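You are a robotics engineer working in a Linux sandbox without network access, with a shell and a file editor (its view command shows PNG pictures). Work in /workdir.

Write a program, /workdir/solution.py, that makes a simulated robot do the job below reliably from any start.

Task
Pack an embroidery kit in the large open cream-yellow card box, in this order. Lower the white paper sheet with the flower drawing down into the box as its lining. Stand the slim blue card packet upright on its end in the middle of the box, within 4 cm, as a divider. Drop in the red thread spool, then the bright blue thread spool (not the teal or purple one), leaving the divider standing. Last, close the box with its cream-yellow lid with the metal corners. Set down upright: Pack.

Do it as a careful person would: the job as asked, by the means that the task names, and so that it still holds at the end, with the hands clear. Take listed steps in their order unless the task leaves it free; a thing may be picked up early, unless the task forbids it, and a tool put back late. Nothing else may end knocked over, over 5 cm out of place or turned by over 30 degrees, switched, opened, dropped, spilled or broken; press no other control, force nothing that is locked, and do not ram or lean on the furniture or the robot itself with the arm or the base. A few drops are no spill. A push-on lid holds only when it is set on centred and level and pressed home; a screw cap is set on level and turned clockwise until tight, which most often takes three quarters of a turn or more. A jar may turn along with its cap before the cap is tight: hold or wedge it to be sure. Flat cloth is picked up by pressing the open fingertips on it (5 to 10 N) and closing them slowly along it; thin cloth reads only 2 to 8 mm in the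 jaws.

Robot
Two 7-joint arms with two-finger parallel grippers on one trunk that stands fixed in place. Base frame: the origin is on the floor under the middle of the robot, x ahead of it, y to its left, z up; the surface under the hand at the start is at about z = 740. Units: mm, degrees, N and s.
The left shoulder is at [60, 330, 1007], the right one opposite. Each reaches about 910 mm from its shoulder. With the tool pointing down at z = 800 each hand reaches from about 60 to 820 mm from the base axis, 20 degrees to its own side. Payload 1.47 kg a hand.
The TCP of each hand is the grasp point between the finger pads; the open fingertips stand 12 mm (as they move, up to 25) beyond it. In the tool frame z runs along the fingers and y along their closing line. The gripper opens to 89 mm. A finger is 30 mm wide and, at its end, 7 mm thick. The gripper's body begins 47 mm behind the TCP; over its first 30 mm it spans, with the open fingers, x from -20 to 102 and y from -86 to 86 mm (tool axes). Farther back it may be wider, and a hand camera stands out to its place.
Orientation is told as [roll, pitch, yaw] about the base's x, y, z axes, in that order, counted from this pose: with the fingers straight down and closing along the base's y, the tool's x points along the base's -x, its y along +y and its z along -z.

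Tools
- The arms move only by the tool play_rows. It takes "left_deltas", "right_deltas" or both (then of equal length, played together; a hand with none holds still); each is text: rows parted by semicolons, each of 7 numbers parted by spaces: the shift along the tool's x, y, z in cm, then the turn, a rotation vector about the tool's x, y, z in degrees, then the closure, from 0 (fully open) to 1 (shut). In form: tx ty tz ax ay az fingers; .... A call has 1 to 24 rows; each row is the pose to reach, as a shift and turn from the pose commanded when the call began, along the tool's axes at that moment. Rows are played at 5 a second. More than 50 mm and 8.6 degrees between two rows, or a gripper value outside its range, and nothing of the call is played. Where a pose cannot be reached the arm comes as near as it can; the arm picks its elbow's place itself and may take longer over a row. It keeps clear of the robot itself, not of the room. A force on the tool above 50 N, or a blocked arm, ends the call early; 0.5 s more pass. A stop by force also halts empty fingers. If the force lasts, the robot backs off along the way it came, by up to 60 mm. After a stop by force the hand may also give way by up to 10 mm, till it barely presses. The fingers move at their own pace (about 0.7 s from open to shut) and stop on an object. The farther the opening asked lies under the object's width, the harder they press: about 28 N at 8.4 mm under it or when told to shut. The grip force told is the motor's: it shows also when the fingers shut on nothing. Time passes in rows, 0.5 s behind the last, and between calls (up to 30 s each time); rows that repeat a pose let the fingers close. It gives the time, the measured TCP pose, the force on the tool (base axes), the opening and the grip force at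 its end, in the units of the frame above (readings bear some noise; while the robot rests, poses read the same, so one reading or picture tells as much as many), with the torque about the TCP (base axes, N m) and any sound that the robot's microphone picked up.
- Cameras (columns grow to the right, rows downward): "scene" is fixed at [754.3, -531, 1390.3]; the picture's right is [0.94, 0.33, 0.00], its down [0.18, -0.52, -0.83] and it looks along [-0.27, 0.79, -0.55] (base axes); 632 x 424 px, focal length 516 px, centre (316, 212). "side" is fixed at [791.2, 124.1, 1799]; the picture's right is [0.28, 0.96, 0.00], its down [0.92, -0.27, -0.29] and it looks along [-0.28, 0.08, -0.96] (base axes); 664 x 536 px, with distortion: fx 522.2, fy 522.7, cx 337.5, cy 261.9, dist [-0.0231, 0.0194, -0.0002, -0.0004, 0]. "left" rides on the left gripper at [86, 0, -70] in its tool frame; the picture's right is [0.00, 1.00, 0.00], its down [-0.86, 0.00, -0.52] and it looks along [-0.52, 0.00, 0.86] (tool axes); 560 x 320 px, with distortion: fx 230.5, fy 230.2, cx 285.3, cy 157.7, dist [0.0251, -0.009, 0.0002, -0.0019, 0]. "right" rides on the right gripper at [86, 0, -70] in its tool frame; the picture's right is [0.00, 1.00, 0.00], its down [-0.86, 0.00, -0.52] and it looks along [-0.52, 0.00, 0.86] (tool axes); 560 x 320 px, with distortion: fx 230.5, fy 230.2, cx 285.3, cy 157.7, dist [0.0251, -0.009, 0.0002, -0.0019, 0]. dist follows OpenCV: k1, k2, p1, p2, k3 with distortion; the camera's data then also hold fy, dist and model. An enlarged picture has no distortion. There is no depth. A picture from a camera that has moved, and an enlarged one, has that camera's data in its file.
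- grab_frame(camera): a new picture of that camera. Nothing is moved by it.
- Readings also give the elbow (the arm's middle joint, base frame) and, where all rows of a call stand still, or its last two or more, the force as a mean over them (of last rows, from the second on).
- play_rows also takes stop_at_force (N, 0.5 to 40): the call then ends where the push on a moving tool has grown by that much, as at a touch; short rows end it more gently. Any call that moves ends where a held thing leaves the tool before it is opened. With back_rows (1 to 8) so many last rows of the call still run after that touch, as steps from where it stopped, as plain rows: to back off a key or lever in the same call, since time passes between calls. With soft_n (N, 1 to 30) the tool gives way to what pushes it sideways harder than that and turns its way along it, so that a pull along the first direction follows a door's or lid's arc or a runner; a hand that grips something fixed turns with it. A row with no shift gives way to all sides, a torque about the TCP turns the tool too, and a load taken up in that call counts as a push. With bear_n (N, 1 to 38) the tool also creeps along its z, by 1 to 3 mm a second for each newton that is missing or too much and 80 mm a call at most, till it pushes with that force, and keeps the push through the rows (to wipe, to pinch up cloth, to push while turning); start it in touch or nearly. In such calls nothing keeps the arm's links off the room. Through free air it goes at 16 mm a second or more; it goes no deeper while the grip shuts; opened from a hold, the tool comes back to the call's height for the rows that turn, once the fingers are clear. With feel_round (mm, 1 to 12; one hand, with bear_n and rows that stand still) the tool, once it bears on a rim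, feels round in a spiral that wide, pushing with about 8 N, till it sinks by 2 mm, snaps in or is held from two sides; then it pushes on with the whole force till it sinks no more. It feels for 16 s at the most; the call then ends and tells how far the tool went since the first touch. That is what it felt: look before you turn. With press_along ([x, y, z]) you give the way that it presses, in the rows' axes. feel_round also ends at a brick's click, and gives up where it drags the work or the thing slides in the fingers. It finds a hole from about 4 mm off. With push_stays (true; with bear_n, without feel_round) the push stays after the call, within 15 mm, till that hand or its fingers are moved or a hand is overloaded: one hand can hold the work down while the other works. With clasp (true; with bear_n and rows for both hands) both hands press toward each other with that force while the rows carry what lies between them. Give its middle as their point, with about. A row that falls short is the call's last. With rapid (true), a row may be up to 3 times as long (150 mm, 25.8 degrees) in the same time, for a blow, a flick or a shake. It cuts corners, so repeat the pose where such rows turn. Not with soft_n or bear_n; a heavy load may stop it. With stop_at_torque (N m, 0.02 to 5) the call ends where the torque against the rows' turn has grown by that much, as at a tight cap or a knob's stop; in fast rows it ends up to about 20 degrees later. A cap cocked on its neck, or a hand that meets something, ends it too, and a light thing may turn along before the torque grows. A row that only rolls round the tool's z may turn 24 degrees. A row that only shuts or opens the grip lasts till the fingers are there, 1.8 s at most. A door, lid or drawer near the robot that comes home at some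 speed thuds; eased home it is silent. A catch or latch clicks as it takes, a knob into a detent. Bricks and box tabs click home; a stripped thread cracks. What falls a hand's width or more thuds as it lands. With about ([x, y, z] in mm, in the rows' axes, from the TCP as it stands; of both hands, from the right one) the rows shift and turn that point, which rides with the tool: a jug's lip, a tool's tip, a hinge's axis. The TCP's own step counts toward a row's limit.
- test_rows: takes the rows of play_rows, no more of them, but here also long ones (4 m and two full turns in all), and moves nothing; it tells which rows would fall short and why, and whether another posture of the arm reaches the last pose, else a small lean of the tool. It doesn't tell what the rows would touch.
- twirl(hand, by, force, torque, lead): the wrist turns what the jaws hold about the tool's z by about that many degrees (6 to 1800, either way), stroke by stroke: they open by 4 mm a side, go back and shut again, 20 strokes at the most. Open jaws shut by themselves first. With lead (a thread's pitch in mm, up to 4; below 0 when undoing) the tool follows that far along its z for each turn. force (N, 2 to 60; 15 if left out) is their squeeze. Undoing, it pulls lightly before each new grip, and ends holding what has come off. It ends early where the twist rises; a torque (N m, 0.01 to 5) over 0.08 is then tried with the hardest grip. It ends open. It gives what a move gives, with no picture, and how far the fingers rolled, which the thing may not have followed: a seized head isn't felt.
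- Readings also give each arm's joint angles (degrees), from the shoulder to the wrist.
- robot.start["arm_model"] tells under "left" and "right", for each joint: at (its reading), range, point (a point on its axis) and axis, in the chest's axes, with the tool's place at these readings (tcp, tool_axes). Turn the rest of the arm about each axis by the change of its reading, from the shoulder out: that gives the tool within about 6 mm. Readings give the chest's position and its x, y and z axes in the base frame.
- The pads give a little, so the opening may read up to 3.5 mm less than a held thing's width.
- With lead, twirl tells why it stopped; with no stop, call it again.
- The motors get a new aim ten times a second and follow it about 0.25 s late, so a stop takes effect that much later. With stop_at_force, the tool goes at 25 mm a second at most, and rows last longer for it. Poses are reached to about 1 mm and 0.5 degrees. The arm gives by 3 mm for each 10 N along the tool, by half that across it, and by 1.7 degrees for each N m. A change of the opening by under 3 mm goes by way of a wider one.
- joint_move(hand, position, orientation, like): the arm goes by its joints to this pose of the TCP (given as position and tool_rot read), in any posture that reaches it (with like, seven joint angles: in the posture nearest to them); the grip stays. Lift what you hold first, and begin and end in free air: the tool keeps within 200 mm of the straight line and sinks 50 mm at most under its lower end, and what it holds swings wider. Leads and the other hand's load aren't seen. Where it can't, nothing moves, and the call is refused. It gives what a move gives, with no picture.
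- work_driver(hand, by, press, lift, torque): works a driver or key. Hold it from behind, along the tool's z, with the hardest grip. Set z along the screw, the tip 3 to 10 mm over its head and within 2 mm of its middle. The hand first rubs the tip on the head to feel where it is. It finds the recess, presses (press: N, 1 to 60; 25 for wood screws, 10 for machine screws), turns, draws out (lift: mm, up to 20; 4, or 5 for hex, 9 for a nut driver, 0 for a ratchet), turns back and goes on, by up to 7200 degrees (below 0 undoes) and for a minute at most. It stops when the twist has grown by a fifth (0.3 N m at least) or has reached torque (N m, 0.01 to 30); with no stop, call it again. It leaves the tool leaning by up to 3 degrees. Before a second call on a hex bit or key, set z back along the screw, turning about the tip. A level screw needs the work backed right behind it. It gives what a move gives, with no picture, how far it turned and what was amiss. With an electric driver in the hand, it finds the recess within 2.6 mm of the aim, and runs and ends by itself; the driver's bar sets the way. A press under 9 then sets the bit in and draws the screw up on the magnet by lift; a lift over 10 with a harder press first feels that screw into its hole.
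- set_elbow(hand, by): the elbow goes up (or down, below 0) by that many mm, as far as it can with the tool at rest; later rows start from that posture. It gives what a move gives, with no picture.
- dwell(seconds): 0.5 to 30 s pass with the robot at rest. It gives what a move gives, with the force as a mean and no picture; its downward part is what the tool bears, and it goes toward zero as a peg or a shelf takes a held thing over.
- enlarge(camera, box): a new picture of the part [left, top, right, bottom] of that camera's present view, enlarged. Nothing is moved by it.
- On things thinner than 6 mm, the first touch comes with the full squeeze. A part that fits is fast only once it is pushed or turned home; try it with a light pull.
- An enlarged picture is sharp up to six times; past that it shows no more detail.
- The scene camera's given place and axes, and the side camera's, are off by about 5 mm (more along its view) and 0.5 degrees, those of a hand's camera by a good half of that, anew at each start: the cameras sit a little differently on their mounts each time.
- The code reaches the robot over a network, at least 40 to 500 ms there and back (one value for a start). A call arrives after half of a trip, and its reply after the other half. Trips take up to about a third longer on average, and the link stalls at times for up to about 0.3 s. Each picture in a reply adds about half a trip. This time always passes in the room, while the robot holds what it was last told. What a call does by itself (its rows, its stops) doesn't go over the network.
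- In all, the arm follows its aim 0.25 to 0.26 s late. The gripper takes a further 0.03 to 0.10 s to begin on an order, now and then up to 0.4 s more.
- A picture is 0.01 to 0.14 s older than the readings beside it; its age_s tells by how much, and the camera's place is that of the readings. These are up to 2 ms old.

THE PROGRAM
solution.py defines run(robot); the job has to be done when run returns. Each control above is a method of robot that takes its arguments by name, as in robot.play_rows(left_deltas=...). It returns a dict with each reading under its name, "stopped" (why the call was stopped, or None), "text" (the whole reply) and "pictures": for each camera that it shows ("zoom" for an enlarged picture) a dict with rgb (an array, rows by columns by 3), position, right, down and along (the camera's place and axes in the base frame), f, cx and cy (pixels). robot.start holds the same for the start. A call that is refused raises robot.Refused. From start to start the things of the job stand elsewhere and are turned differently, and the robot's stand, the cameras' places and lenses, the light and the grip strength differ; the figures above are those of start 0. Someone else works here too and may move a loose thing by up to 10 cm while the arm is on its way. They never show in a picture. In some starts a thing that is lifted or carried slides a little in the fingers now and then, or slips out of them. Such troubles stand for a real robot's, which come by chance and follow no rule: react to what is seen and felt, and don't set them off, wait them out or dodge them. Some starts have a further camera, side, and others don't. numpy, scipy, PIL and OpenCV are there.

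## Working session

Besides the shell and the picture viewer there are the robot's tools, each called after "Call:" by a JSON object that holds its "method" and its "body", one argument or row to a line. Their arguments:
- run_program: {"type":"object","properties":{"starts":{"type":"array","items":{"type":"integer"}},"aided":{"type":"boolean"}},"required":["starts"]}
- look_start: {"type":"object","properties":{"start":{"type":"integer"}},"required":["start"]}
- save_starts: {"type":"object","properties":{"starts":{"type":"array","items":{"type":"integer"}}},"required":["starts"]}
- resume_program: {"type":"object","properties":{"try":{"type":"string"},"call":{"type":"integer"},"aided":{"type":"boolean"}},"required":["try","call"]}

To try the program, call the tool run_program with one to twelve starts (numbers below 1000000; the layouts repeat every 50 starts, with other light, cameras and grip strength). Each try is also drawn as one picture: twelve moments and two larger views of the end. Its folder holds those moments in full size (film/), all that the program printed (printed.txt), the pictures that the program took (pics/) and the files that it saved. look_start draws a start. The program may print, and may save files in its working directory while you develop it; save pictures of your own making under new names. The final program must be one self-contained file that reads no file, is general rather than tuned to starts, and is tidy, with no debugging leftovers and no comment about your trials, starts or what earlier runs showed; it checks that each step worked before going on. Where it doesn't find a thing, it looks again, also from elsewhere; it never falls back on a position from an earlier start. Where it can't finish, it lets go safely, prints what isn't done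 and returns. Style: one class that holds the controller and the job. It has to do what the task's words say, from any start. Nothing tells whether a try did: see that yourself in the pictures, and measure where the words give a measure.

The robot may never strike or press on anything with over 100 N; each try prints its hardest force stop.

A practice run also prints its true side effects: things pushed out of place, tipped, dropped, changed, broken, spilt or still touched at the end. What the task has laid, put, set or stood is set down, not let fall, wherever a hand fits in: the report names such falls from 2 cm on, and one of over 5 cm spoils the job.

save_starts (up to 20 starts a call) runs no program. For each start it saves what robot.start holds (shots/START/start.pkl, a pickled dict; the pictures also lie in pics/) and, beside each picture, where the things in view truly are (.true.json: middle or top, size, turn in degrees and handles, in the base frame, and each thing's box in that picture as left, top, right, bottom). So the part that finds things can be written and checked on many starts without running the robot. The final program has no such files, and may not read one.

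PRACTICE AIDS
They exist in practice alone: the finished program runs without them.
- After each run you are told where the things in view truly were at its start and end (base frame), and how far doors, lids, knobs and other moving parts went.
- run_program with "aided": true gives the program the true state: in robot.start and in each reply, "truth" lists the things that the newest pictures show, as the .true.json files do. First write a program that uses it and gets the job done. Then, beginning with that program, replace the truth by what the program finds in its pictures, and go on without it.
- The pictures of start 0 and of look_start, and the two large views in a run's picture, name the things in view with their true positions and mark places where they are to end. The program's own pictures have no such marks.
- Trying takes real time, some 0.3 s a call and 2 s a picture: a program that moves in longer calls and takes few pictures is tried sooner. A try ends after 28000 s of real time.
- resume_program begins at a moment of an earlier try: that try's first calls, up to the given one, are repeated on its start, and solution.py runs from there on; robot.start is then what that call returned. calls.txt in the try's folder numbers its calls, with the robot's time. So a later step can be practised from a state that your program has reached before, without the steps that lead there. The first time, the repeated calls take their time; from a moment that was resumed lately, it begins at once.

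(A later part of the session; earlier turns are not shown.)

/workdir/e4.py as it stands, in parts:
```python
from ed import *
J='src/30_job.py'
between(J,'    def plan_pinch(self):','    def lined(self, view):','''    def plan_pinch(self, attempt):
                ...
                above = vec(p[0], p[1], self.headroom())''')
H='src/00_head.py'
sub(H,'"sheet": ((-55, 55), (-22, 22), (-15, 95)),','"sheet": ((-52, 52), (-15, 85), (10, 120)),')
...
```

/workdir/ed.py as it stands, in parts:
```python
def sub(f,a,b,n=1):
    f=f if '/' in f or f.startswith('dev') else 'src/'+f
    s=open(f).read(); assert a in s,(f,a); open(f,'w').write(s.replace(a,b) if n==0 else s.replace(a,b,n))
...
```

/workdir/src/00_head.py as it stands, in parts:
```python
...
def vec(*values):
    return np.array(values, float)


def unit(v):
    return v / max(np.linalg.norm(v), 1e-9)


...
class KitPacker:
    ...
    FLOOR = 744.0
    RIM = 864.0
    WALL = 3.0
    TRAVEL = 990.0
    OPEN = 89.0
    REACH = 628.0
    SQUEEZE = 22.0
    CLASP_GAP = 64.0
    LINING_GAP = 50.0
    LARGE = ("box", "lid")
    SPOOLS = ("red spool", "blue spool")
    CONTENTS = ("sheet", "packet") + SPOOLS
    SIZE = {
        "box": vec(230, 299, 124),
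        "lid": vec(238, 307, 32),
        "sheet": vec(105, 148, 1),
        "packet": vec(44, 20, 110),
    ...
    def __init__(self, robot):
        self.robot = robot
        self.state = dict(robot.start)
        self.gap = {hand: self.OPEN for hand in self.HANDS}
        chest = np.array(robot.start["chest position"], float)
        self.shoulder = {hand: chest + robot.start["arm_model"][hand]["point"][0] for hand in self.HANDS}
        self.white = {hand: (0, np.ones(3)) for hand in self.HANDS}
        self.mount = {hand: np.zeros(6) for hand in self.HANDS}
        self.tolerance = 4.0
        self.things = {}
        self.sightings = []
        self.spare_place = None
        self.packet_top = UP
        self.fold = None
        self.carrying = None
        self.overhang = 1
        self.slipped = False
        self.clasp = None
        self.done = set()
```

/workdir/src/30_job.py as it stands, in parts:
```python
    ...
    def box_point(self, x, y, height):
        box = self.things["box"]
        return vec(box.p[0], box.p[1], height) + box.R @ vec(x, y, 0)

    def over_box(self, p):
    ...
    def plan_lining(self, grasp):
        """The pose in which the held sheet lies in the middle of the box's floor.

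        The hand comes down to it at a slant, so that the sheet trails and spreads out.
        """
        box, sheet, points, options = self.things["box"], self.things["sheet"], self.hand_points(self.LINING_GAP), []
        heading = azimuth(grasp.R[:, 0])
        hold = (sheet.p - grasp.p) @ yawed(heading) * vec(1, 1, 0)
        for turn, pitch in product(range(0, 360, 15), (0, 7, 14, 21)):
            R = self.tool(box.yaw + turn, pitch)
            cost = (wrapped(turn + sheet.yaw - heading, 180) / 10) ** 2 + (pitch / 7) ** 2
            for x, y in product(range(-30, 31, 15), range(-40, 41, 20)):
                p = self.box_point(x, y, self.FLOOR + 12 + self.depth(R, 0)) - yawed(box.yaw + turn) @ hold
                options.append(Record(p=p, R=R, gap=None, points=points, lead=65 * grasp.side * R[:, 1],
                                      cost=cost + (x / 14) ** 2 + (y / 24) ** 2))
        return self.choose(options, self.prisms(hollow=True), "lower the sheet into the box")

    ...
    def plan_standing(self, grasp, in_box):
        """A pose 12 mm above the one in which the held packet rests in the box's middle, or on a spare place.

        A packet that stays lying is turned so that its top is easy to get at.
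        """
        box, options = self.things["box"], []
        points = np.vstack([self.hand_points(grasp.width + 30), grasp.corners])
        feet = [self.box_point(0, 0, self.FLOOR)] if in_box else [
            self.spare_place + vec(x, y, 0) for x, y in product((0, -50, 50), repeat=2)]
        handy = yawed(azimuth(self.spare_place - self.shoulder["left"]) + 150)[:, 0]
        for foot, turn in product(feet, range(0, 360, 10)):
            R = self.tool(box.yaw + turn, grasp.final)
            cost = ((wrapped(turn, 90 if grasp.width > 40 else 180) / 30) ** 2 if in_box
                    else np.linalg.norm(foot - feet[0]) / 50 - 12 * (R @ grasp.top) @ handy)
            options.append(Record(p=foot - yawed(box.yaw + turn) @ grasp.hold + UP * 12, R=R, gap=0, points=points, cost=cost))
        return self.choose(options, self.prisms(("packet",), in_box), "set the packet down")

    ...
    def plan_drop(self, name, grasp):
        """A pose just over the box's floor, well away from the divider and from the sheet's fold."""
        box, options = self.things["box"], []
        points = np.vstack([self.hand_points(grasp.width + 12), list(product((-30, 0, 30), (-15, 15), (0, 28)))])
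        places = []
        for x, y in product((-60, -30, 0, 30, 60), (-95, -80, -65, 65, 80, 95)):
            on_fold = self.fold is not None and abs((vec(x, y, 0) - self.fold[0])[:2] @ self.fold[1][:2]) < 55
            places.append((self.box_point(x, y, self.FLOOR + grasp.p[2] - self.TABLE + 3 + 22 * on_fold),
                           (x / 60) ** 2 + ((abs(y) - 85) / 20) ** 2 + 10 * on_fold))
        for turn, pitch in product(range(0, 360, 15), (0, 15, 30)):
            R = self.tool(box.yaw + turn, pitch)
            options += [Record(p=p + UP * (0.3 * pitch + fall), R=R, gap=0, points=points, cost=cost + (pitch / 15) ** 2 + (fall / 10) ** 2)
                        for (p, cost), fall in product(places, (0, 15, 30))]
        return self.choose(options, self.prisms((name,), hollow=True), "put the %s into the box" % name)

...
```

```bash
cd /workdir; cat > e5.py <<'E'
from ed import *
J='src/30_job.py'
sub(J,'''                box = self.things["box"]
                self.fold = ((place.p - box.p) @ box.R, place.R[:, 1] @ box.R)
''','''                box, across = self.things["box"], place.R[:, 1]
                self.fold = ((place.p - box.p) @ across * across @ box.R)[:2]
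''')
sub(J,'range(-40, 41, 20)):','range(-30, 31, 10)):')
sub(J,'''            on_fold = self.fold is not None and abs((vec(x, y, 0) - self.fold[0])[:2] @ self.fold[1][:2]) < 55
''','''            on_fold = abs((vec(x, y) - self.fold) @ unit(self.fold)) < 55
''')
sub(J,'''        feet = [self.box_point(0, 0, self.FLOOR)] if in_box else [''','''        off_fold = -unit(self.fold) * np.clip(68 - np.linalg.norm(self.fold), 0, 14)
        feet = [self.box_point(*off_fold, self.FLOOR)] if in_box else [''')
H='src/00_head.py'
sub(H,'self.fold = None','self.fold = vec(0, 999)')
sub(H,'LINING_GAP = 50.0','LINING_GAP = 44.0')
E
python3 e5.py; cat x8.py; cat x11.py; sed -n '/211.7 #93/,$p' runs/045_start38/log.txt | grep -E "stop|plan|DONE|TRUE packet|cross|drag|redness" | cut -c1-150 | head -70
```

```text
class Fault(Dev):
    CONTENTS=('sheet','packet'); dropped=False
    def pick(s,name,plan):
        g=super().pick(name,plan)
        if g and not s.dropped:
            s.dropped=True; rng=np.random.default_rng(int(s.truth['box'].p.sum())+SEED)
            p=s.box_point(rng.uniform(-110,110),rng.uniform(-140,140),990)
            s.travel(p,s.tool(azimuth(p-s.shoulder['left'])+rng.uniform(-90,90),rng.uniform(5,30))); s.grip(60); s.call('dwell',seconds=1)
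            t=s.truth['packet']; b=s.truth['box']; print('landed',np.round((t.p-b.p)@b.R),'tilt',t.tilt); s.note('DROPPED'); return None
        return g
    def close_box(s): pass
SEED=0
def run(robot):
    d=Fault(robot)
    try: d.work()
    except Exception as e:
        d.note(traceback.format_exc()); print('CRASH',repr(e))

class Fault(Dev):
    CONTENTS=('sheet',); drops=0
    def pinch(s,g,gap):
        ok=super().pinch(g,gap); print('held %s h%d'%(ok,s.truth['sheet'].tilt),end='; ')
        if ok and s.drops<1:
            s.drops+=1; rng=np.random.default_rng(int(s.truth['box'].p.sum()+s.truth['packet'].p.sum())+s.drops); p,R=s.pose('left')
            k=rng.uniform(0,0.15); q=p+(s.box_point(0,0,990)-p)*k; q[2]=rng.uniform(830,990); s.go(q); s.grip(89); s.slipped=True; s.call('dwell',seconds=1.5); s.rise(990)
            t=s.truth['sheet']; C=np.array(s.raw['sheet']['corners']); print('fell %d'%q[2],np.round(t.p-g.p).astype(int),'h%d'%t.tilt,'up' if np.cross(C[1]-C[0],C[3]-C[0])[2]>0 else 'DOWN',end='; '); return False
        return ok
    def survey(s):
        s.CONTENTS=('sheet','packet','red spool','blue spool'); super().survey(); s.CONTENTS=('sheet',)
    def close_box(s): print('end',s.truth['sheet'].p-s.truth['box'].p,'h',s.truth['sheet'].tilt)
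def run(robot):
    d=Fault(robot)
    try: d.work()
    except Exception as e:
        d.note(traceback.format_exc()); print('CRASH',repr(e))
 211.7 #93    TRUE packet [486. 251. 750.] 140.0 tilt 90
 211.7 #93   stop stopped in row 11 (left hand): the held thing left the tool; the comma [458.1 220.  947.9] [-0.4 -0.6  1.7] open 0.0
 226.5 #103  plan look at the packet [488.9 379.6 964.9] head -90 lean 39 gap None cost 0.36 room 99.0 cpu 0.01
 233.8 #107   redness 20 55.61
 233.8 #107   redness 21 47.81
 233.8 #107 see packet [cross] [487.2 249.9 750. ] -40 m 0.74 s 1.0 err [ 1.2 -1.1  0.   0.3] top [-0.6 -0.8  0. ]
 233.8 #107 DONE ['sheet'] [  -3    4  -23  117   36   81 -129]
 233.8 #107  plan grasp the packet [463.1 221.  769.6] head -130 lean 15 gap 80.0 cost 25.08 room 9.91 cpu 0.03
 255.4 #116    TRUE packet [482. 248. 750.] 139.0 tilt 90
 255.4 #116   stop stopped in row 7 (left hand): the held thing left the tool; the comman [460.8 220.6 873.9] [ 0.4 -0.8  0.6] open 0.0
 269.8 #125  plan look at the packet [486.1 376.7 964.9] head -91 lean 39 gap None cost 0.36 room 99.0 cpu 0.01
 277.9 #129   redness 25 60.62
 277.9 #129   redness 26 43.7
 277.9 #129 see packet [cross] [483.9 247.6 750. ] -41 m 0.73 s 1.0 err [ 1.9 -0.4  0.   0.2] top [-0.7 -0.8  0. ]
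 277.9 #129 DONE ['sheet'] [  19    6  -44  117   38   82 -130]
 277.9 #129  plan grasp the packet [459.3 219.1 769.6] head -131 lean 15 gap 80.0 cost 25.71 room 9.46 cpu 0.03
 293.0 #135    TRUE packet [426. 286. 750.] 136.0 tilt 90
 293.0 #135   stop stopped in row 23 (left hand): the force on the tool changed by as muc [458.7 216.5 778.1] [-0.8 -0.1  0.8] open 79.8
 299.9 #138  plan look at the packet [419.3 413.4 964.9] head -87 lean 39 gap None cost 0.36 room 99.0 cpu 0.0
 305.8 #142   redness 28 -42.86
 305.8 #142   redness 29 -39.21
 305.8 #142 see packet [cross] [426.8 284.3 750. ] 137 m 0.82 s 1.0 err [ 0.8 -1.7  0.   0.5] top [-0.7 -0.7 -0. ]
 305.8 #142 DONE ['sheet'] [  -1   -6  -32  128   31   80 -130]
 305.8 #142  plan grasp the packet [398.8 254.7 770.8] head -133 lean 35 gap 80.0 cost 13.4 room 37.66 cpu 0.0
 329.1 #151    TRUE packet [435. 293. 750.] 137.0 tilt 90
 329.1 #151   stop stopped in row 12 (left hand): the held thing left the tool; the comma [397.6 253.8 991.8] [-0.4  0.5  0.2] open 0.0
 342.4 #159  plan look at the packet [426.8 421.6 964.9] head -85 lean 39 gap None cost 0.36 room 99.0 cpu 0.0
 349.8 #163   redness 33 -54.49
 349.8 #163   redness 34 -46.73
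 349.8 #163 see packet [cross] [435.9 292.  750. ] 137 m 0.74 s 1.0 err [ 0.9 -1.   0.   0.4] top [-0.7 -0.7 -0. ]
 349.8 #163 DONE ['sheet'] [   2   -5  -35  126   31   81 -130]
 349.8 #163  plan grasp the packet [408.4 262.  770.8] head -133 lean 35 gap 80.0 cost 13.4 room 43.68 cpu 0.0
 372.5 #172    TRUE packet [436. 296. 966.] 138.0 tilt 90
 372.5 #172  plan set the packet down [467.9 234.3 847.7] head 50 lean 55 gap 0 cost 0.71 room 28.84 cpu 0.03
 378.0 #173    TRUE packet [478. 252. 941.] -44.0 tilt 6
 379.1 #174    TRUE packet [483. 253. 941.] -40.0 tilt 1
 380.2 #175    TRUE packet [482. 251. 906.] -40.0 tilt 0
 385.2 #176    TRUE packet [483. 252. 795.] -40.0 tilt 0
 386.5 #177   stop stopped in row 3 (left hand): the force on the tool changed by as much [467.6 234.5 844.8] [ 0.4 -0.3  0.3] open 43.1
 396.2 #183  plan look at the packet [356.5 107.3 959.8] head 49 lean 57 gap None cost 1.46 room 89.56 cpu 0.0
 401.4 #186   redness 36 -1.37
 401.4 #186   redness 37 -17.98
 401.4 #186 see packet [cross] [483.  251.7 795. ] -37 m 0.63 s 1.0 err [ 0.  -0.3  0.   2.7] top [0. 0. 1.]
 401.4 #186 DONE ['sheet'] [-80   2 147 132 -50  87 137]
 401.4 #186  plan grasp the packet [481.7 252.8 833. ] head -37 lean 10 gap 56.0 cost 0.69 room 77.79 cpu 0.0
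 421.2 #195    TRUE packet [482. 250. 954.] -40.0 tilt 0
 421.2 #195  plan set the packet down [740.4 168.7 849. ] head 0 lean 10 gap 0 cost 0.0 room 68.13 cpu 0.0
 424.1 #196    TRUE packet [739. 168. 954.] 0.0 tilt 0
 425.5 #198    TRUE packet [742. 167. 916.] 0.0 tilt 0
 430.4 #199    TRUE packet [741. 169. 811.] 1.0 tilt 0
 433.1 #200    TRUE packet [741. 168. 799.] 0.0 tilt 0
 433.1 #200   stop stopped in row 11 (left hand): the force on the tool changed by as muc [740.5 167.9 836.9] [0.3 0.7 0.6] open 19.5
 441.8 #206 DONE ['packet', 'sheet'] [-37  44  86  74 -53  79  26]
 441.8 #206  plan grasp the red spool [451.3 398.  767.3] head 25 lean 0 gap 66.0 cost 2.09 room 12.39 cpu 0.01
 460.6 #214  plan put the red spool into the box [712.5  88.9 789.3] head 105 lean 0 gap 0 cost 12.35 room 8.83 cpu 3.46
 488.3 #225 DONE ['packet', 'red spool', 'sheet'] [-37  39  80  75 -46  76  23]
 488.3 #225  plan grasp the blue spool [452.2 480.1 767.3] head 24 lean 0 gap 66.0 cost 0.64 room 99.0 cpu 0.0
 508.5 #233  plan put the blue spool into the box [741.8 263.6 800.8] head 75 lean 15 gap 0 cost 12.62 room 12.63 cpu 3.84
 542.6 #247 DONE ['blue spool', 'packet', 'red spool', 'sheet'] [-36  39  80  74 -47  76  24]
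 598.7 #278    TRUE packet [744. 168. 800.] 0.0 tilt 2
 600.2 #279    TRUE packet [751. 172. 800.] 0.0 tilt 2
 611.9 #289   stop stopped in row 9 (right hand): the force on the tool changed by as muc [717.7 353.2 861.2] [1.2 2.2 0.2] open 63.7
```

```bash
cd /workdir && wc -l src/*.py && cat src/00_head.py src/10_arm.py src/15_vision.py
```

```text
  109 src/00_head.py
  211 src/10_arm.py
  258 src/15_vision.py
  112 src/20_eye.py
  289 src/30_job.py
  173 src/40_lid.py
   66 src/50_run.py
 1218 total
"""Packs an embroidery kit: lining sheet, divider, red spool, blue spool, lid.

Lengths are in mm, angles in degrees, forces in N, all in the base frame.
A pose is a position and a rotation matrix. The left hand places the contents;
both hands clasp the lid between them.
"""
from itertools import product
from types import SimpleNamespace as Record

import cv2
import numpy as np
from scipy.ndimage import map_coordinates
from scipy.optimize import least_squares, minimize
from scipy.spatial.transform import Rotation

UP = np.array([0.0, 0.0, 1.0])
DOWNWARD = np.diag([1.0, -1.0, -1.0])


def vec(*values):
    return np.array(values, float)


def unit(v):
    return v / max(np.linalg.norm(v), 1e-9)


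def turned(rotation_vector):
    return Rotation.from_rotvec(rotation_vector, degrees=True).as_matrix()


def yawed(angle):
    c, s = np.cos(np.radians(angle)), np.sin(np.radians(angle))
    return np.array([[c, -s, 0.0], [s, c, 0.0], [0.0, 0.0, 1.0]])


def azimuth(v):
    return np.degrees(np.arctan2(v[1], v[0]))


def wrapped(angle, period=360):
    return (angle + period / 2) % period - period / 2


def excess(value, limit, scale):
    """A cost that is zero up to the limit and grows with the square beyond it."""
    return (max(value - limit, 0.0) / scale) ** 2


class KitPacker:
    """The controller and the job."""

    HANDS = ("left", "right")
    TABLE = 740.0
    FLOOR = 744.0
    RIM = 864.0
    WALL = 3.0
    TRAVEL = 990.0
    OPEN = 89.0
    REACH = 628.0
    SQUEEZE = 22.0
    CLASP_GAP = 64.0
    LINING_GAP = 44.0
    LARGE = ("box", "lid")
    SPOOLS = ("red spool", "blue spool")
    CONTENTS = ("sheet", "packet") + SPOOLS
    SIZE = {
        "box": vec(230, 299, 124),
        "lid": vec(238, 307, 32),
        "sheet": vec(105, 148, 1),
        "packet": vec(44, 20, 110),
        "red spool": vec(56, 30, 30),
        "blue spool": vec(56, 30, 30),
    }
    # The space that a held thing may fill, along the tool's axes.
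    BULK = {
        "sheet": ((-52, 52), (-15, 85), (10, 120)),
        "packet": ((-50, 25), (-22, 22), (-15, 95)),
        "red spool": ((-30, 30), (-15, 15), (-8, 28)),
        "blue spool": ((-30, 30), (-15, 15), (-8, 28)),
    }
    CAMERA = vec(86, 0, -70)
    MOUNT_PLAY = vec(3, 3, 6, 0.3, 0.3, 0.3)
    THREAD = {"red spool": (22.5, 14.0), "blue spool": (21.5, 11.3)}
    # The least match of an outline (for the sheet, of its drawing) that counts as seeing the thing.
    CONVINCING = {"box": 0.48, "lid": 0.48, "sheet": 0.5, "packet": 0.67, "red spool": 0.67, "blue spool": 0.67}
    # Hue, its tolerance, and the least saturation.
    COLOUR = {"packet": (181, 31, 0.21), "red spool": (4, 10, 0.36), "blue spool": (223, 11, 0.25)}

    def __init__(self, robot):
        self.robot = robot
        self.state = dict(robot.start)
        self.gap = {hand: self.OPEN for hand in self.HANDS}
        chest = np.array(robot.start["chest position"], float)
        self.shoulder = {hand: chest + robot.start["arm_model"][hand]["point"][0] for hand in self.HANDS}
        self.white = {hand: (0, np.ones(3)) for hand in self.HANDS}
        self.mount = {hand: np.zeros(6) for hand in self.HANDS}
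        self.tolerance = 4.0
        self.things = {}
        self.sightings = []
        self.spare_place = None
        self.packet_top = UP
        self.fold = vec(0, 999)
        self.carrying = None
        self.overhang = 1
        self.slipped = False
        self.clasp = None
        self.done = set()

    # ------------------------------------------------------------------ the arms

    def call(self, control, **arguments):
        reply = getattr(self.robot, control)(**arguments)
        self.state.update(reply)
        return reply

    def pose(self, hand):
        turn = Rotation.from_euler("xyz", self.state[hand + "_tool_rot"], degrees=True).as_matrix()
        return np.array(self.state[hand + "_position"], float), turn @ yawed(180) @ DOWNWARD

    def force(self, hand):
        return np.array(self.state[hand + "_ft_force"], float)

    @staticmethod
    def tool(heading, pitch=0.0):
        """Fingers down, the camera's side facing the heading, the fingers pitched toward that side."""
        return yawed(heading) @ DOWNWARD @ turned([0, pitch, 0])

    @staticmethod
    def lean_and_heading(R):
        """Splits a tool rotation into its lean from the vertical (a rotation vector) and its heading."""
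        axis = np.cross(-UP, R[:, 2])
        lean = unit(axis) * np.degrees(np.arctan2(np.linalg.norm(axis), -R[2, 2]))
        return lean, azimuth(turned(-lean) @ R[:, 0])

    def posture(self, hand, p, R):
        """Shoulder-to-wrist distance, wrist roll and wrist bend at a pose, with the elbow up."""
        upper, fore, kink = 297.7, 351.2, np.radians(12.75)
        z = R[:, 2]
        flange = p - 247 * z - self.shoulder[hand]
        forearm = unit(flange)
        for _ in range(4):
            offset = unit(forearm - (forearm @ z) * z)
            wrist = flange - 76 * offset
            distance = np.linalg.norm(wrist)
            line = wrist / distance
            dip = kink + np.arccos(np.clip((fore**2 + distance**2 - upper**2) / (2 * fore * distance), -1, 1))
            forearm = line * np.cos(dip) + unit(line[2] * line - UP) * np.sin(dip)
        return distance, azimuth(offset @ R), np.degrees(np.arccos(np.clip(forearm @ z, -1, 1)))

    def strain(self, hand, p, R):
        """A cost that grows as a pose nears the arm's limits."""
        distance, roll, bend = self.posture(hand, p, R)
        return (excess(distance, 600, 10) + excess(distance, 636, 1) + excess(-distance, -260, 15)
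                + excess(abs(roll), 135, 10) + excess(abs(roll), 166, 1) + excess(-bend, -22, 5))

    def within_reach(self, hand, p, R):
        """The rotation, leaned away from the shoulder as far as it takes to reach the position."""
        axis = unit(np.cross(p - self.shoulder[hand], UP))
        for lean in range(45):
            leaned = turned(axis * lean) @ R
            if self.posture(hand, p, leaned)[0] <= self.REACH:
                break
        return leaned

    def line(self, hand, p, R, gap, step):
        """Rows from the present pose to another one, turning the way that the wrist's range allows."""
        p0, R0 = self.pose(hand)
        lean0, heading0 = self.lean_and_heading(R0)
        lean, heading = self.lean_and_heading(R)
        turn = wrapped(heading - heading0)
        if abs(turn) > 5 or np.linalg.norm((p - p0)[:2]) > 50:
            roll = self.state[hand + "_joint angles"][6] * (1 if hand == "left" else -1)
            roll += turn - wrapped(azimuth(p - self.shoulder[hand]) - azimuth(p0 - self.shoulder[hand]))
            turn += 360 * round((self.posture(hand, p, R)[1] - roll) / 360)
        count = max(np.linalg.norm(p - p0) / step, np.hypot(turn, np.linalg.norm(lean - lean0)) / 7.5, 1)
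        return [(p0 + (p - p0) * k, turned(lean0 + (lean - lean0) * k) @ self.tool(heading0 + turn * k), gap)
                for k in np.linspace(0, 1, int(np.ceil(count)) + 1)[1:]]

    def play(self, rows, pivot=None, **options):
        """Plays (position, rotation, opening) rows for each hand given; tells why the call stopped.

        With a pivot, the positions are those of that point, which rides with both hands.
        """
        if pivot is not None:
            p, R = self.pose("right")
            options["about"] = [float(value) for value in (pivot - p) @ R]
        for hand, poses in rows.items():
            p0, R0 = self.pose(hand)
            p0 = p0 if pivot is None else pivot
            options[hand + "_deltas"] = ";".join(
                " ".join("%.4f" % value for value in (
                    *((p - p0) @ R0 / 10), *Rotation.from_matrix(R0.T @ R).as_rotvec(degrees=True),
                    1 - gap / self.OPEN))
                for p, R, gap in poses)
            self.gap[hand] = poses[-1][2]
        stopped = self.call("play_rows", **options)["stopped"]
        self.slipped |= "left the tool" in (stopped or "")
        return stopped

    def move(self, goals, gap=None, step=40.0, **options):
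        """Moves the hands straight to their (position, rotation) goals; tells why they stopped short."""
        for _ in range(6):
            rows = {hand: self.line(hand, p, R, self.gap[hand] if gap is None else gap, step)
                    for hand, (p, R) in goals.items()}
            count = max(map(len, rows.values()))
            stopped = self.play({hand: (poses + poses[-1:] * count)[:min(count, 24)]
                                 for hand, poses in rows.items()}, **options)
            if stopped:
                return stopped
            if count <= 24 and all(np.linalg.norm(self.pose(hand)[0] - goals[hand][0]) < 6 for hand in goals):
                return None
        raise RuntimeError("an arm cannot reach where it has to go")

    def go(self, p, R=None, hand="left", **options):
        return self.move({hand: (p, self.pose(hand)[1] if R is None else R)}, **options)

    def grip(self, gap, rows=1, hand="left"):
        """Brings the fingers to an opening in so many rows, with the hand at rest."""
        p, R = self.pose(hand)
        self.play({hand: [(p, R, g) for g in np.linspace(self.gap[hand], gap, rows + 1)[1:]] + [(p, R, gap)]})

    def headroom(self):
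        """The height at which the hand and what hangs from it pass over everything."""
        return self.TRAVEL + 25 * (self.carrying == "sheet")

    def rise(self, height=None, hand="left", **options):
        (p, R), height = self.pose(hand), height or self.headroom()
        if p[2] < height - 5:
            p[2] = height
            return self.go(p, self.within_reach(hand, p, R), hand, **options)
        return None

    def travel(self, p, R, hand="left", **options):
        """Goes up, across and down to a pose, leaning the tool where the arm is too short otherwise."""
        here = self.pose(hand)[0]
        stopped = None
        if np.linalg.norm((p - here)[:2]) > 30 or (self.pose(hand)[1].T @ R).trace() < 2.8:
            stopped = self.rise(hand=hand, **options)
            if p[2] < self.headroom() and not stopped:
                above = vec(p[0], p[1], self.headroom())
                stopped = self.go(above, self.within_reach(hand, above, R), hand, **options)
        return stopped or self.go(p, self.within_reach(hand, p, R), hand, **options)

    def park(self, hand):
        side = 1 if hand == "left" else -1
        self.travel(vec(430, 440 * side, 1120), self.tool(15 * side, 15), hand, gap=self.OPEN)

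    # ------------------------------------------------------------------ room for the hand

    @staticmethod
    def fingertip(gap):
        """How far the fingertips stand beyond the TCP at an opening."""
        return np.interp(gap, [20, 36, 45, 54, 62, 70, 80, 89], [25, 24.4, 23.5, 22.3, 20.8, 18.8, 15.8, 12.2])

    def depth(self, R, gap):
        """How far the lowest edge of the fingertips lies below the TCP."""
        return -R[2, 2] * self.fingertip(gap) + 15 * abs(R[2, 0])

    def hand_blocks(self, gap):
        """The gripper, its camera and the wrist as blocks of points in the tool frame, the fingers first."""
        tip, knuckle = self.fingertip(gap), gap / 2 + 14
        elbow, low = np.interp(gap, [0, 45, 89], [54, 73, 87]), np.interp(gap, [0, 45, 89], [-32, -40, -50])
        blocks = [(-15, 15, gap / 2, knuckle, -25, tip), (-15, 15, knuckle, (knuckle + elbow) / 2, low, low + 15),
                  (-15, 15, elbow - 1, elbow, low - 40, low), (-38, 38, 0, 53, -150, -47), (-57, -33, 0, 17, -123, -83),
                  (76, 110, 0, 14, -98, -63), (38, 80, 0, 8, -120, -88)]
        return [vec(1, side, 1) * list(product(*(np.linspace(a, b, 2 + int((b - a) / spacing))
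                                                 for a, b, spacing in zip(block[::2], block[1::2], (14, 14, 30)))))
                for block in blocks for side in (1, -1)]

    def hand_points(self, gap):
        return np.vstack(self.hand_blocks(gap))

    def corners(self, name, thing):
        return thing.p + np.array(list(product((-0.5, 0.5), repeat=3))) * self.SIZE[name] @ thing.R.T

    def extent(self, name, direction):
        return np.abs(direction @ self.things[name].R) @ self.SIZE[name]

    def prisms(self, without=(), hollow=False):
        """The known things as upright prisms (middle, turn, half sizes, top); the box solid or as walls."""
        prisms = []
        for name, thing in self.things.items():
            if name in without or name == "sheet":
                continue
            turn = yawed(thing.yaw)
            half = np.abs(turn.T @ thing.R) @ self.SIZE[name] / 2
            if name == "box" and hollow:
                for axis, sign in product((0, 1), (-1, 1)):
                    middle = thing.p + turn[:, axis] * sign * (half[axis] - self.WALL + 200)
                    prisms.append((middle, turn, vec(200, 200), self.RIM))
            else:
                prisms.append((thing.p, turn, half[:2] + (vec(12, 0) if name == "lid" else 0), thing.p[2] + half[2]))
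        return prisms

    @staticmethod
    def clearance(points, prisms):
        """The least distance from points to prisms; below zero where they overlap."""
        least = 99.0
        for middle, turn, half, top in prisms:
            beyond = np.column_stack([np.abs((points - middle) @ turn[:, :2]) - half, points[:, 2] - top])
            distance = np.linalg.norm(np.maximum(beyond, 0), axis=1) + np.minimum(beyond.max(axis=1), 0)
            least = min(least, distance.min())
        return least

    def choose(self, options, prisms, what):
        """The cheapest of some left-hand poses, counting their own cost, strain and the room for their points."""
        best, least = None, 150.0
        for option in sorted(options, key=lambda option: option.cost):
            if option.cost >= least:
                break
            cost = option.cost + self.strain("left", option.p, option.R)
            if cost < least:
                room = self.clearance(option.p + option.points @ option.R.T, prisms)
                cost += excess(-room, -16, 3) + excess(-room, -6, 0.6)
                if cost < least:
                    best, least = Record(**{**vars(option), "cost": cost, "room": room}), cost
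        if best is None:
            raise RuntimeError("the hand has no room to " + what)
        return best

    # ------------------------------------------------------------------ pictures

    def view(self, camera, picture):
        """A picture freed of distortion and colour cast, with its camera and the pixels that the hand leaves free."""
        lens = np.array([[picture["f"], 0, picture["cx"]], [0, picture.get("fy", picture["f"]), picture["cy"]], [0, 0, 1]])
        rgb = np.asarray(picture["rgb"], np.float32)
< truncated lines 337-360 >
...igin, axes = self.camera_pose(view)
        local = (points - origin) @ axes
        return local[..., :2] / np.maximum(local[..., 2:], 1.0) * view.lens.diagonal()[:2] + view.lens[:2, 2]

    def silhouette(self, view, points):
        return cv2.convexHull(np.clip(self.project(view, points), -3000, 3000).astype(np.int32))

    def unproject(self, view, pixel, height):
        origin, axes = self.camera_pose(view)
        ray = axes @ np.linalg.solve(view.lens, vec(*pixel, 1))
        return origin + ray * (height - origin[2]) / min(ray[2], -0.05)

    @staticmethod
    def sample(layer, pixels):
        return map_coordinates(layer, [pixels[..., 1], pixels[..., 0]], output=float, order=1)

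    def colour(self, view, name):
        """Where a picture has a thing's colour (for the sheet, its ink), from 0 to 1."""
        rgb = cv2.GaussianBlur(view.rgb, (0, 0), 0.6)
        rgb = np.where(rgb.max(axis=2, keepdims=True) > 252, rgb, rgb / self.white[view.camera][1]).astype(np.float32)
        hue, saturation, value = cv2.split(cv2.cvtColor(rgb, cv2.COLOR_RGB2HSV))
        red, green, blue = cv2.split(rgb)
        if name in self.COLOUR:
            middle, spread, palest = self.COLOUR[name]
            coloured = (np.abs(wrapped(hue - middle)) < spread) & (saturation > palest) & (value > 25)
            if name == "packet" and "box" in self.things:
                # The warm light inside the box turns the packet's printed face grey.
                opening = self.silhouette(view, self.corners("box", self.things["box"])[1::2])
                inside = cv2.fillConvexPoly(np.zeros_like(view.free), opening, 1) > 0
                coloured |= inside & (green + 15 > 1.16 * red) & (saturation < 0.25) & (value < 150)
            return coloured
        if name == "sheet":
            grey, patch = rgb.mean(axis=2), np.ones((7, 7), np.uint8)
            paper = cv2.morphologyEx(grey, cv2.MORPH_CLOSE, patch)
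            blank = (paper > 100) & (saturation < 0.2) & (cv2.morphologyEx(paper, cv2.MORPH_GRADIENT, patch) < 25)
            return np.clip((paper - grey - 4) / 8, 0, 1) * cv2.erode(blank.astype(np.uint8), patch)
        return (green - blue - 0.7 * (red - green) > 0.09 * green) & (red > green - 4) & (saturation < 0.68) & (value > 70)

    def layer(self, view, name, blur=0.0):
        """A thing's colour in the free part of a picture, blurred."""
        if (name, blur) not in view.layers:
            free = view.free.astype(np.float32)
            view.layers[name, blur] = (self.colour(view, name) * free).astype(np.float32) if not blur else (
                cv2.GaussianBlur(self.layer(view, name), (0, 0), blur) / np.maximum(cv2.GaussianBlur(free, (0, 0), blur), 0.05))
        return view.layers[name, blur]

    # ------------------------------------------------------------------ things in pictures

    def rim(self, name, thing, eye):
        """The corners of the outline of a thing's coloured part as seen from above, in its own frame."""
        if name in self.SPOOLS:
            end, radius = self.THREAD[name]
            angles = np.radians(azimuth(((eye - thing.p) @ thing.R)[1:]) + np.linspace(-86, 86, 9))
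            arc = np.column_stack([0 * angles + end, radius * np.cos(angles), radius * np.sin(angles)])
            return np.vstack([arc, arc[::-1] * vec(-1, 1, 1)])
        corners = self.corners(name, thing)
        flat = (corners - eye)[:, :2] / np.minimum((corners - eye)[:, 2:], -1.0)
        return (corners[cv2.convexHull(flat.astype(np.float32), returnPoints=False).ravel()] - thing.p) @ thing.R

    def rests(self, name):
        """The ways in which a thing can rest: the height of its middle and its rotation."""
        if name == "lid":
            return [(self.TABLE + height, np.eye(3)) for height in (95, 111, 16)]
        turns = {"box": [(0, 0, 0)], "packet": [(0, 0, 0), (90, 0, 0), (0, 90, 0)]}.get(name, [(0, 0, 0), (0, 90, 0)])
        return [(self.TABLE + np.abs(turned(turn)[2]) @ self.SIZE[name] / 2, turned(turn)) for turn in turns]

    def outline(self, view, name, thing):
        """The visible points of a thing's outline in its own frame, and what part of the whole outline they are."""
        ring = self.rim(name, thing, view.origin)
        ring = np.vstack([ring, ring[:1]])
        way = np.append(0, np.cumsum(np.linalg.norm(np.diff(ring, axis=0), axis=1)))
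        steps = np.linspace(0, way[-1], 120, endpoint=False)
        points = np.column_stack([np.interp(steps, way, column) for column in ring.T])
        if name == "box":
            points = points[points[:, 2] > self.SIZE[name][2] / 2 - 1]
        if name == "lid":
            points = points[np.any(np.abs(points[:, :2]) < self.SIZE[name][:2] / 2 - 35, axis=1)]
        pixels = self.project(view, thing.p + points @ thing.R.T)
        visible = (self.sample(view.free, pixels) > 0.99) & np.all((pixels > 3) & (pixels < vec(*view.free.shape[::-1]) - 4), axis=1)
        return points[visible], visible.sum() / len(steps)

    def misses(self, name, thing, outlines, blur):
        """How far the outlines are from the edge of the thing's colour: 0 on it, up to 1 in size away from it."""
        return np.concatenate([2 * self.sample(self.layer(view, name, blur), self.project(view, thing.p + points @ thing.R.T)) - 1
                               for view, points in outlines])

    @staticmethod
    def shifted(thing, change):
        """A thing moved by x, y and yaw, and further by z and two tilts if they are given."""
        x, y, yaw, z, *tilt = np.pad(change, (0, 6 - len(change)))
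        return Record(p=thing.p + vec(x, y, z), R=turned([*tilt, 0]) @ yawed(yaw) @ thing.R, yaw=thing.yaw + yaw)

    def fit(self, name, thing, views, blurs, freedom=3):
        """Moves a thing till its outline lies on the edges in the views; rates the match and how much of it shows."""
        for blur in blurs:
            outlines = [(view, self.outline(view, name, thing)[0]) for view in views]
            thing = self.shifted(thing, least_squares(
                lambda change: np.append(self.misses(name, self.shifted(thing, change), outlines, blur), change / 50),
                np.zeros(freedom), x_scale=4.0, max_nfev=12, ftol=1e-3).x)
        points, shown = zip(*(self.outline(view, name, thing) for view in views))
        hits = 1 - np.abs(self.misses(name, thing, list(zip(views, points)), self.tolerance))
        sides = np.abs(np.vstack(points)[:, :2] / self.SIZE[name][:2]).argmax(axis=1)
        groups = [hits[sides == 0], hits[sides == 1]] if name in self.LARGE else [hits]
        thing.match, thing.shown = min(group.sum() / max(len(group), 8) for group in groups), max(shown)
        return thing

    def calibrate(self, sightings):
        """Fits the cameras' mounts, together with the things seen, to (name, thing, views) sightings."""
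        def unpack(values):
            self.mount = dict(zip(self.HANDS, values[:12].reshape(2, 6) * self.MOUNT_PLAY))
            return [self.shifted(thing, change) for (_, thing, _), change in zip(sightings, values[12:].reshape(-1, 3))]

        values = np.append([self.mount[hand] / self.MOUNT_PLAY for hand in self.HANDS], np.zeros(3 * len(sightings)))
        for blur in (4, 2.5, 1.5):
            outlines = [[(view, self.outline(view, name, thing)[0]) for view in views]
                        for (name, _, views), thing in zip(sightings, unpack(values))]
            values = least_squares(lambda values: np.concatenate([values[:12], values[12:] / 50] + [
                self.misses(name, thing, outline, blur) for (name, _, _), thing, outline in zip(sightings, unpack(values), outlines)]),
                values, ftol=1e-4, method="lm").x
        self.tolerance = 2.0
        return unpack(values)

    def drawings(self, view):
        """Poses of the sheet, from matching the daisy with its leaf and caption to the ink in a view."""
        x, y = np.mgrid[-50:51:2.0, -72:73:2.0].reshape(2, -1)
        points, blossom = np.column_stack([x, y, 0 * x]), vec(9, 15, 0)
        drawing = np.interp(np.linalg.norm(points - blossom, axis=1), [5, 8, 22, 33], [0, 1, 0.8, 0])
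        for start, end, width in (((-39.5, 26), (-39.5, 62), 5), ((-16, -21), (-3, -37), 6), ((-20, -14), (-34, -46), 2)):
            stroke = np.linspace(start, end, 15)
            drawing += np.exp(-(np.hypot(x - stroke[:, :1], y - stroke[:, 1:]).min(axis=0) / width) ** 4)

        def unlikeness(pose):
            pixels = self.project(view, vec(*pose[:2], self.TABLE + 1) + (points - blossom) @ yawed(pose[2]).T)
            free = self.sample(view.free, pixels)
            ink = self.sample(self.layer(view, "sheet", 1.2), pixels)
            ink, expected = ((values - values @ free / (free.sum() + 1)) * free for values in (ink, drawing))
            return -(ink @ expected) / (np.linalg.norm(ink) + 0.5) / np.linalg.norm(drawing - drawing.mean())

        found, density = [], self.layer(view, "sheet", 10) * view.free
        while len(found) < 3 and density.max() > 0.01:
            peak = cv2.minMaxLoc(density)[3]
            cv2.circle(density, peak, 30, 0, -1)
            middle = vec(*self.unproject(view, peak, self.TABLE)[:2], 0)
            start = min((middle + offset for offset in product((-12, 0, 12), (-12, 0, 12), range(0, 360, 15))), key=unlikeness)
            best = minimize(unlikeness, start, method="Nelder-Mead", options=dict(
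                initial_simplex=start + 6 * np.eye(4, 3), xatol=0.3, fatol=0.002))
            R = yawed(best.x[2])
            found.append(Record(p=vec(*best.x[:2], self.TABLE) - R @ blossom, R=R, yaw=best.x[2], match=-best.fun, shown=1.0))
        return found

    def blanks(self, view):
        """Poses of the sheet where its drawing is hidden or creased: sharp-edged patches, yellower than the table."""
        rgb = cv2.GaussianBlur(view.rgb, (0, 0), 1.5)
        yellow = (rgb[..., :2].mean(axis=2) - rgb[..., 2]) / np.maximum(rgb.mean(axis=2), 20)
        edges = (cv2.morphologyEx(yellow, cv2.MORPH_GRADIENT, np.ones((5, 5))) > 0.018) * view.free
        found = []
        for level in np.arange(-0.1, 0.2, 0.008):
            patches = cv2.morphologyEx(cv2.inRange(yellow, level, level + 0.12) * view.free, cv2.MORPH_OPEN, np.ones((9, 9)))
            for contour in cv2.findContours(patches, cv2.RETR_LIST, cv2.CHAIN_APPROX_NONE)[0]:
                if 150 < len(contour) < 1200:
                    ring = np.float32([self.unproject(view, pixel, self.TABLE)[:2] for pixel in contour[::4, 0]])
                    middle, sides, yaw = cv2.minAreaRect(ring)
                    yaw += 90 * (sides[0] > sides[1])
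                    match = (cv2.contourArea(ring) / (np.prod(sides) + 1) * self.sample(edges, contour[:, 0]).mean()
                             - np.linalg.norm(sorted(sides) - self.SIZE["sheet"][:2]) / 170
                             - excess(np.linalg.norm(middle - self.things["sheet"].p[:2]), 200, 350))
                    found.append(Record(p=vec(*middle, self.TABLE), R=yawed(yaw), yaw=yaw, match=match, shown=1.0))
        return found

    def rectangles(self, name, views):
        """The two places where a cream rectangle as large as the box or lid shows best at the height of the rim."""
        cell, half = 8.0, self.SIZE[name][:2, None, None] / 2
        grid = np.stack(np.mgrid[0:1100:cell, -650:950:cell, self.RIM - 6:self.RIM - 5], axis=-1)[:, :, 0]
        seen = plan = 0
        for view in views:
            pixels = self.project(view, grid)
            free = self.sample(view.free, pixels)
            seen, plan = seen + free, plan + free * (self.sample(self.layer(view, name, 1.5), pixels) - 0.5)
        plan, yaws, scores = plan / np.maximum(seen, 1), np.arange(0, 180, 6), []
        for yaw in yaws:
            beyond = (np.abs(np.tensordot(yawed(-yaw)[:2, :2], np.mgrid[-27:28, -27:28] * cell, 1)) - half).max(axis=0)
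            inside, around = beyond < 0, (beyond >= 0) & (beyond < 2 * cell)
            scores.append(cv2.filter2D(plan, -1, inside / inside.sum() - around / around.sum(), borderType=cv2.BORDER_CONSTANT))
        best, turn, found = np.max(scores, axis=0), yaws[np.argmax(scores, axis=0)], []
        for _ in range(2):
            at = np.unravel_index(best.argmax(), best.shape)
            found.append((grid[at][:2], float(turn[at])))
            best[np.linalg.norm(grid - grid[at], axis=2) < 150] = -1
        return found

    def blobs(self, name, view):
        """Poses of a small thing, fitted to each patch of its colour that is about as large as it."""
        layer = cv2.morphologyEx(self.layer(view, name), cv2.MORPH_CLOSE, np.ones((3, 3)))
        count, _, stats, middles = cv2.connectedComponentsWithStats(layer.astype(np.uint8))
        found = []
        for blob, (height, R) in product(range(1, count), self.rests(name)):
            p = self.unproject(view, middles[blob], height)
            area = stats[blob, 4] * ((p - view.origin) @ view.axes[:, 2] / view.lens[0, 0]) ** 2
            if self.in_range(p) and 300 < area < 4 * self.SIZE[name][0] * self.SIZE[name][2]:
                p += UP * (self.support(p) - self.TABLE)
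                yaws = [0] if name in self.SPOOLS and abs(R[2, 0]) > 0.5 else range(0, 180, 30)
                blurs = (6, 3) if stats[blob, 4] > 700 else (3,)
                tries = [self.fit(name, Record(p=p, R=yawed(yaw) @ R, yaw=yaw), [view], blurs) for yaw in yaws]
                found.append(self.fit(name, max(tries, key=lambda thing: thing.match), [view], (2, 1.2)))
        return found

    def evenness(self, name, thing, views):
        """Near 1 for the lid's even top, much less for the shaded inside of the open box."""
        points = np.array(list(product(np.linspace(-0.47, 0.47, 21), np.linspace(-0.47, 0.47, 21), [0.5]))) * self.SIZE[name]
        ratios = []
        for view in views:
            pixels = self.project(view, thing.p + points @ thing.R.T)
            cream = pixels[self.sample(self.layer(view, name), pixels) > 0.99]
            if len(cream) > 40:
                blue = self.sample(view.rgb[..., 2], cream)
                ratios.append(np.percentile(blue, 15) / np.percentile(blue, 85))
        return np.median(ratios) if ratios else np.nan

    def candidates(self, name, views):
        if name == "sheet":
            found = [thing for view in views for thing in self.drawings(view) if self.in_range(thing.p)]
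            if name in self.things and all(thing.match < self.CONVINCING[name] for thing in found):
                found = [thing for view in views for thing in self.blanks(view) if self.in_range(thing.p)]
            return found
        if name in self.LARGE:
            return [self.fit(name, Record(p=vec(*middle, height), R=yawed(yaw + turn), yaw=yaw + turn), views, (10, 6, 3, 1.5))
                    for (middle, yaw), turn, (height, _) in product(self.rectangles(name, views), (0, 90), self.rests(name))]
        return [thing for view in views for thing in self.blobs(name, view)]
```

```bash
cd /workdir && cat src/20_eye.py
```

```text
    def rating(self, name, thing, views, shown):
        """How well a pose explains the views, less so if the thing would have tipped; 0 if it is not convincing."""
        if thing.shown < shown or thing.match < self.CONVINCING[name]:
            return 0.0
        if name in self.LARGE and thing.shown > 0.4 and (self.evenness(name, thing, views) > 0.7) != (name == "lid"):
            return 0.0
        tipped = abs(thing.R[2] @ (self.things[name].R[2] if name in self.things else UP)) < 0.5
        return thing.match + 0.3 * thing.shown - 0.17 * tipped

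    def follow(self, name, views):
        """The rating and the pose that come of fitting a thing from its last pose; a part of its outline will do."""
        thing = self.fit(name, self.things[name], views, (6, 3, 1.5))
        return self.rating(name, thing, views, 0.15 if name in self.LARGE else 0.55), thing

    def recognise(self, name, views):
        """Takes a thing's pose from some views; tells whether it was seen in them."""
        rated = [self.follow(name, views) if name in self.things and name != "sheet" else (0.0, None)]
        if name not in self.LARGE or not rated[0][0]:
            rated += [(self.rating(name, thing, views, 0.45 if name in self.LARGE else 0.8), thing)
                      for thing in self.candidates(name, views)]
        rating, thing = max(rated, key=lambda pair: pair[0])
        if rating:
            self.things[name] = thing
        return rating > 0

    # ------------------------------------------------------------------ looking

    def view_pose(self, hand, target, distance, slant=0.0, swivel=0.0):
        """A pose whose camera has the target a little above the middle of its picture."""
        heading = azimuth(target - self.shoulder[hand]) + swivel
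        for pitch in np.arange(21 + slant, 70, 3):
            R = self.tool(heading, pitch)
            p = target - R @ (self.CAMERA + distance * vec(-0.358, 0, 0.934))
            if self.posture(hand, p, R)[0] <= self.REACH:
                break
        return p, R

    def look(self, hand="left", enlarged=False):
        if enlarged:
            return self.view(hand, self.call("enlarge", camera=hand, box=[140, 30, 420, 190])["pictures"]["zoom"])
        return self.view(hand, self.call("grab_frame", camera=hand)["pictures"][hand])

    def look_at(self, target, distance, hand="left", slant=0.0, swivel=0.0):
        self.travel(*self.view_pose(hand, target, distance, slant, swivel), hand)
        return self.look(hand)

    def find(self, name):
        """Looks for a thing from above its last place, from around it and then all over the table; returns the view."""
        places = [(*self.things[name].p[:2], slant, swivel)
                  for slant, swivel in ((0, 0), (18, 55), (18, -55))] if name in self.things else []
        places += [(x, y, 0, 0) for x, ys in ((450, (300, 550)), (650, (550, 300, 50)), (450, (50, -200)),
                                              (330, (200, 500)), (760, (400, 150))) for y in ys]
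        height, distance = (self.RIM, 350) if name in self.LARGE else (self.TABLE, 340)
        for x, y, slant, swivel in places:
            view = self.look_at(vec(x, y, height), distance, "left", slant, swivel)
            if self.recognise(name, [view, self.look(enlarged=True)] if name == "sheet" else [view]):
                return view
        raise RuntimeError("the %s is not to be seen" % name)

    def redness(self, view):
        """By how much the packet's printed face is redder above its middle than below, times how squarely it shows."""
        packet = self.things["packet"]
        facing = unit(view.origin - packet.p) @ packet.R[:, 1]
        points = np.array(list(product(range(-12, 13, 4), [10 * np.sign(facing)], range(-22, 23, 4))))
        pixels = self.project(view, packet.p + points @ packet.R.T)
        redness = self.sample(view.rgb[..., 0] - view.rgb[..., 1], pixels) * np.sign(points[:, 2])
        return 2 * redness.mean() * abs(facing) * self.sample(view.free, pixels).min()

    def study_packet(self, first):
        """Looks at the packet from a second side, takes the pose that fits both views, and tells top from foot."""
        seen, points, options = self.things["packet"], self.hand_points(self.OPEN), []
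        prisms = self.prisms(("packet",), self.over_box(seen.p))
        for slant, swivel in product((18, 27, 36), range(-120, 121, 20)):
            p, R = self.view_pose("left", seen.p, 340, slant, swivel)
            eye = p + R @ self.CAMERA
            cost = (excess(-abs(unit(eye - seen.p) @ seen.R[:, 1]), -0.55, 0.08) + excess(-np.linalg.norm(eye - first.origin), -120, 30)
                    + 60 * (self.clearance(np.linspace(seen.p, eye, 30), prisms) < 10) + (slant / 30) ** 2)
            options.append(Record(p=p, R=R, gap=None, points=points, cost=cost))
        sight = self.choose(options, prisms, "look at the packet")
        self.travel(sight.p, sight.R)
        views = [first, self.look()]
        poses = [thing for thing in self.candidates("packet", views) + [seen] if np.linalg.norm(thing.p - seen.p) < 90]
        packet = self.things["packet"] = max((self.fit("packet", thing, views, (4, 2, 1.2)) for thing in poses),
                                             key=lambda thing: thing.match)
        redness = sum(map(self.redness, views))
        self.packet_top = packet.R[:, 2] * np.sign(redness) * (abs(redness) > 6)

    def survey(self):
        """Finds all the things, and calibrates the left camera on the box and the lid."""
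        self.grip(0)
        views = [self.look_at(target, distance) for target, distance in (
            (vec(470, 440, 760), 470), (vec(680, 150, 800), 470), (vec(380, -20, 835), 420))]
        for name in self.LARGE:
            seen = views if self.recognise(name, views) else [self.find(name)]
            self.sightings.append((name, self.things[name], seen))
        self.things["box"], self.things["lid"] = self.calibrate(self.sightings)
        for name in self.CONTENTS:
            if not self.recognise(name, views) or name == "packet":
                self.find(name)
        self.spare_place = self.things["sheet"].p

    def displacement(self, name, pose):
        """How far a thing's ends are from where they would be in another pose."""
        thing = self.things[name]
        turn = np.radians(abs(wrapped(thing.yaw - pose.yaw, 180)))
        return np.linalg.norm(thing.p - pose.p) + turn * np.max(self.SIZE[name][:2]) / 2

    def confirms(self, name, view):
        """Whether a view shows a thing where it is thought to be."""
        rating, pose = self.follow(name, [view])
        return rating > 0 and self.displacement(name, pose) < 20
```

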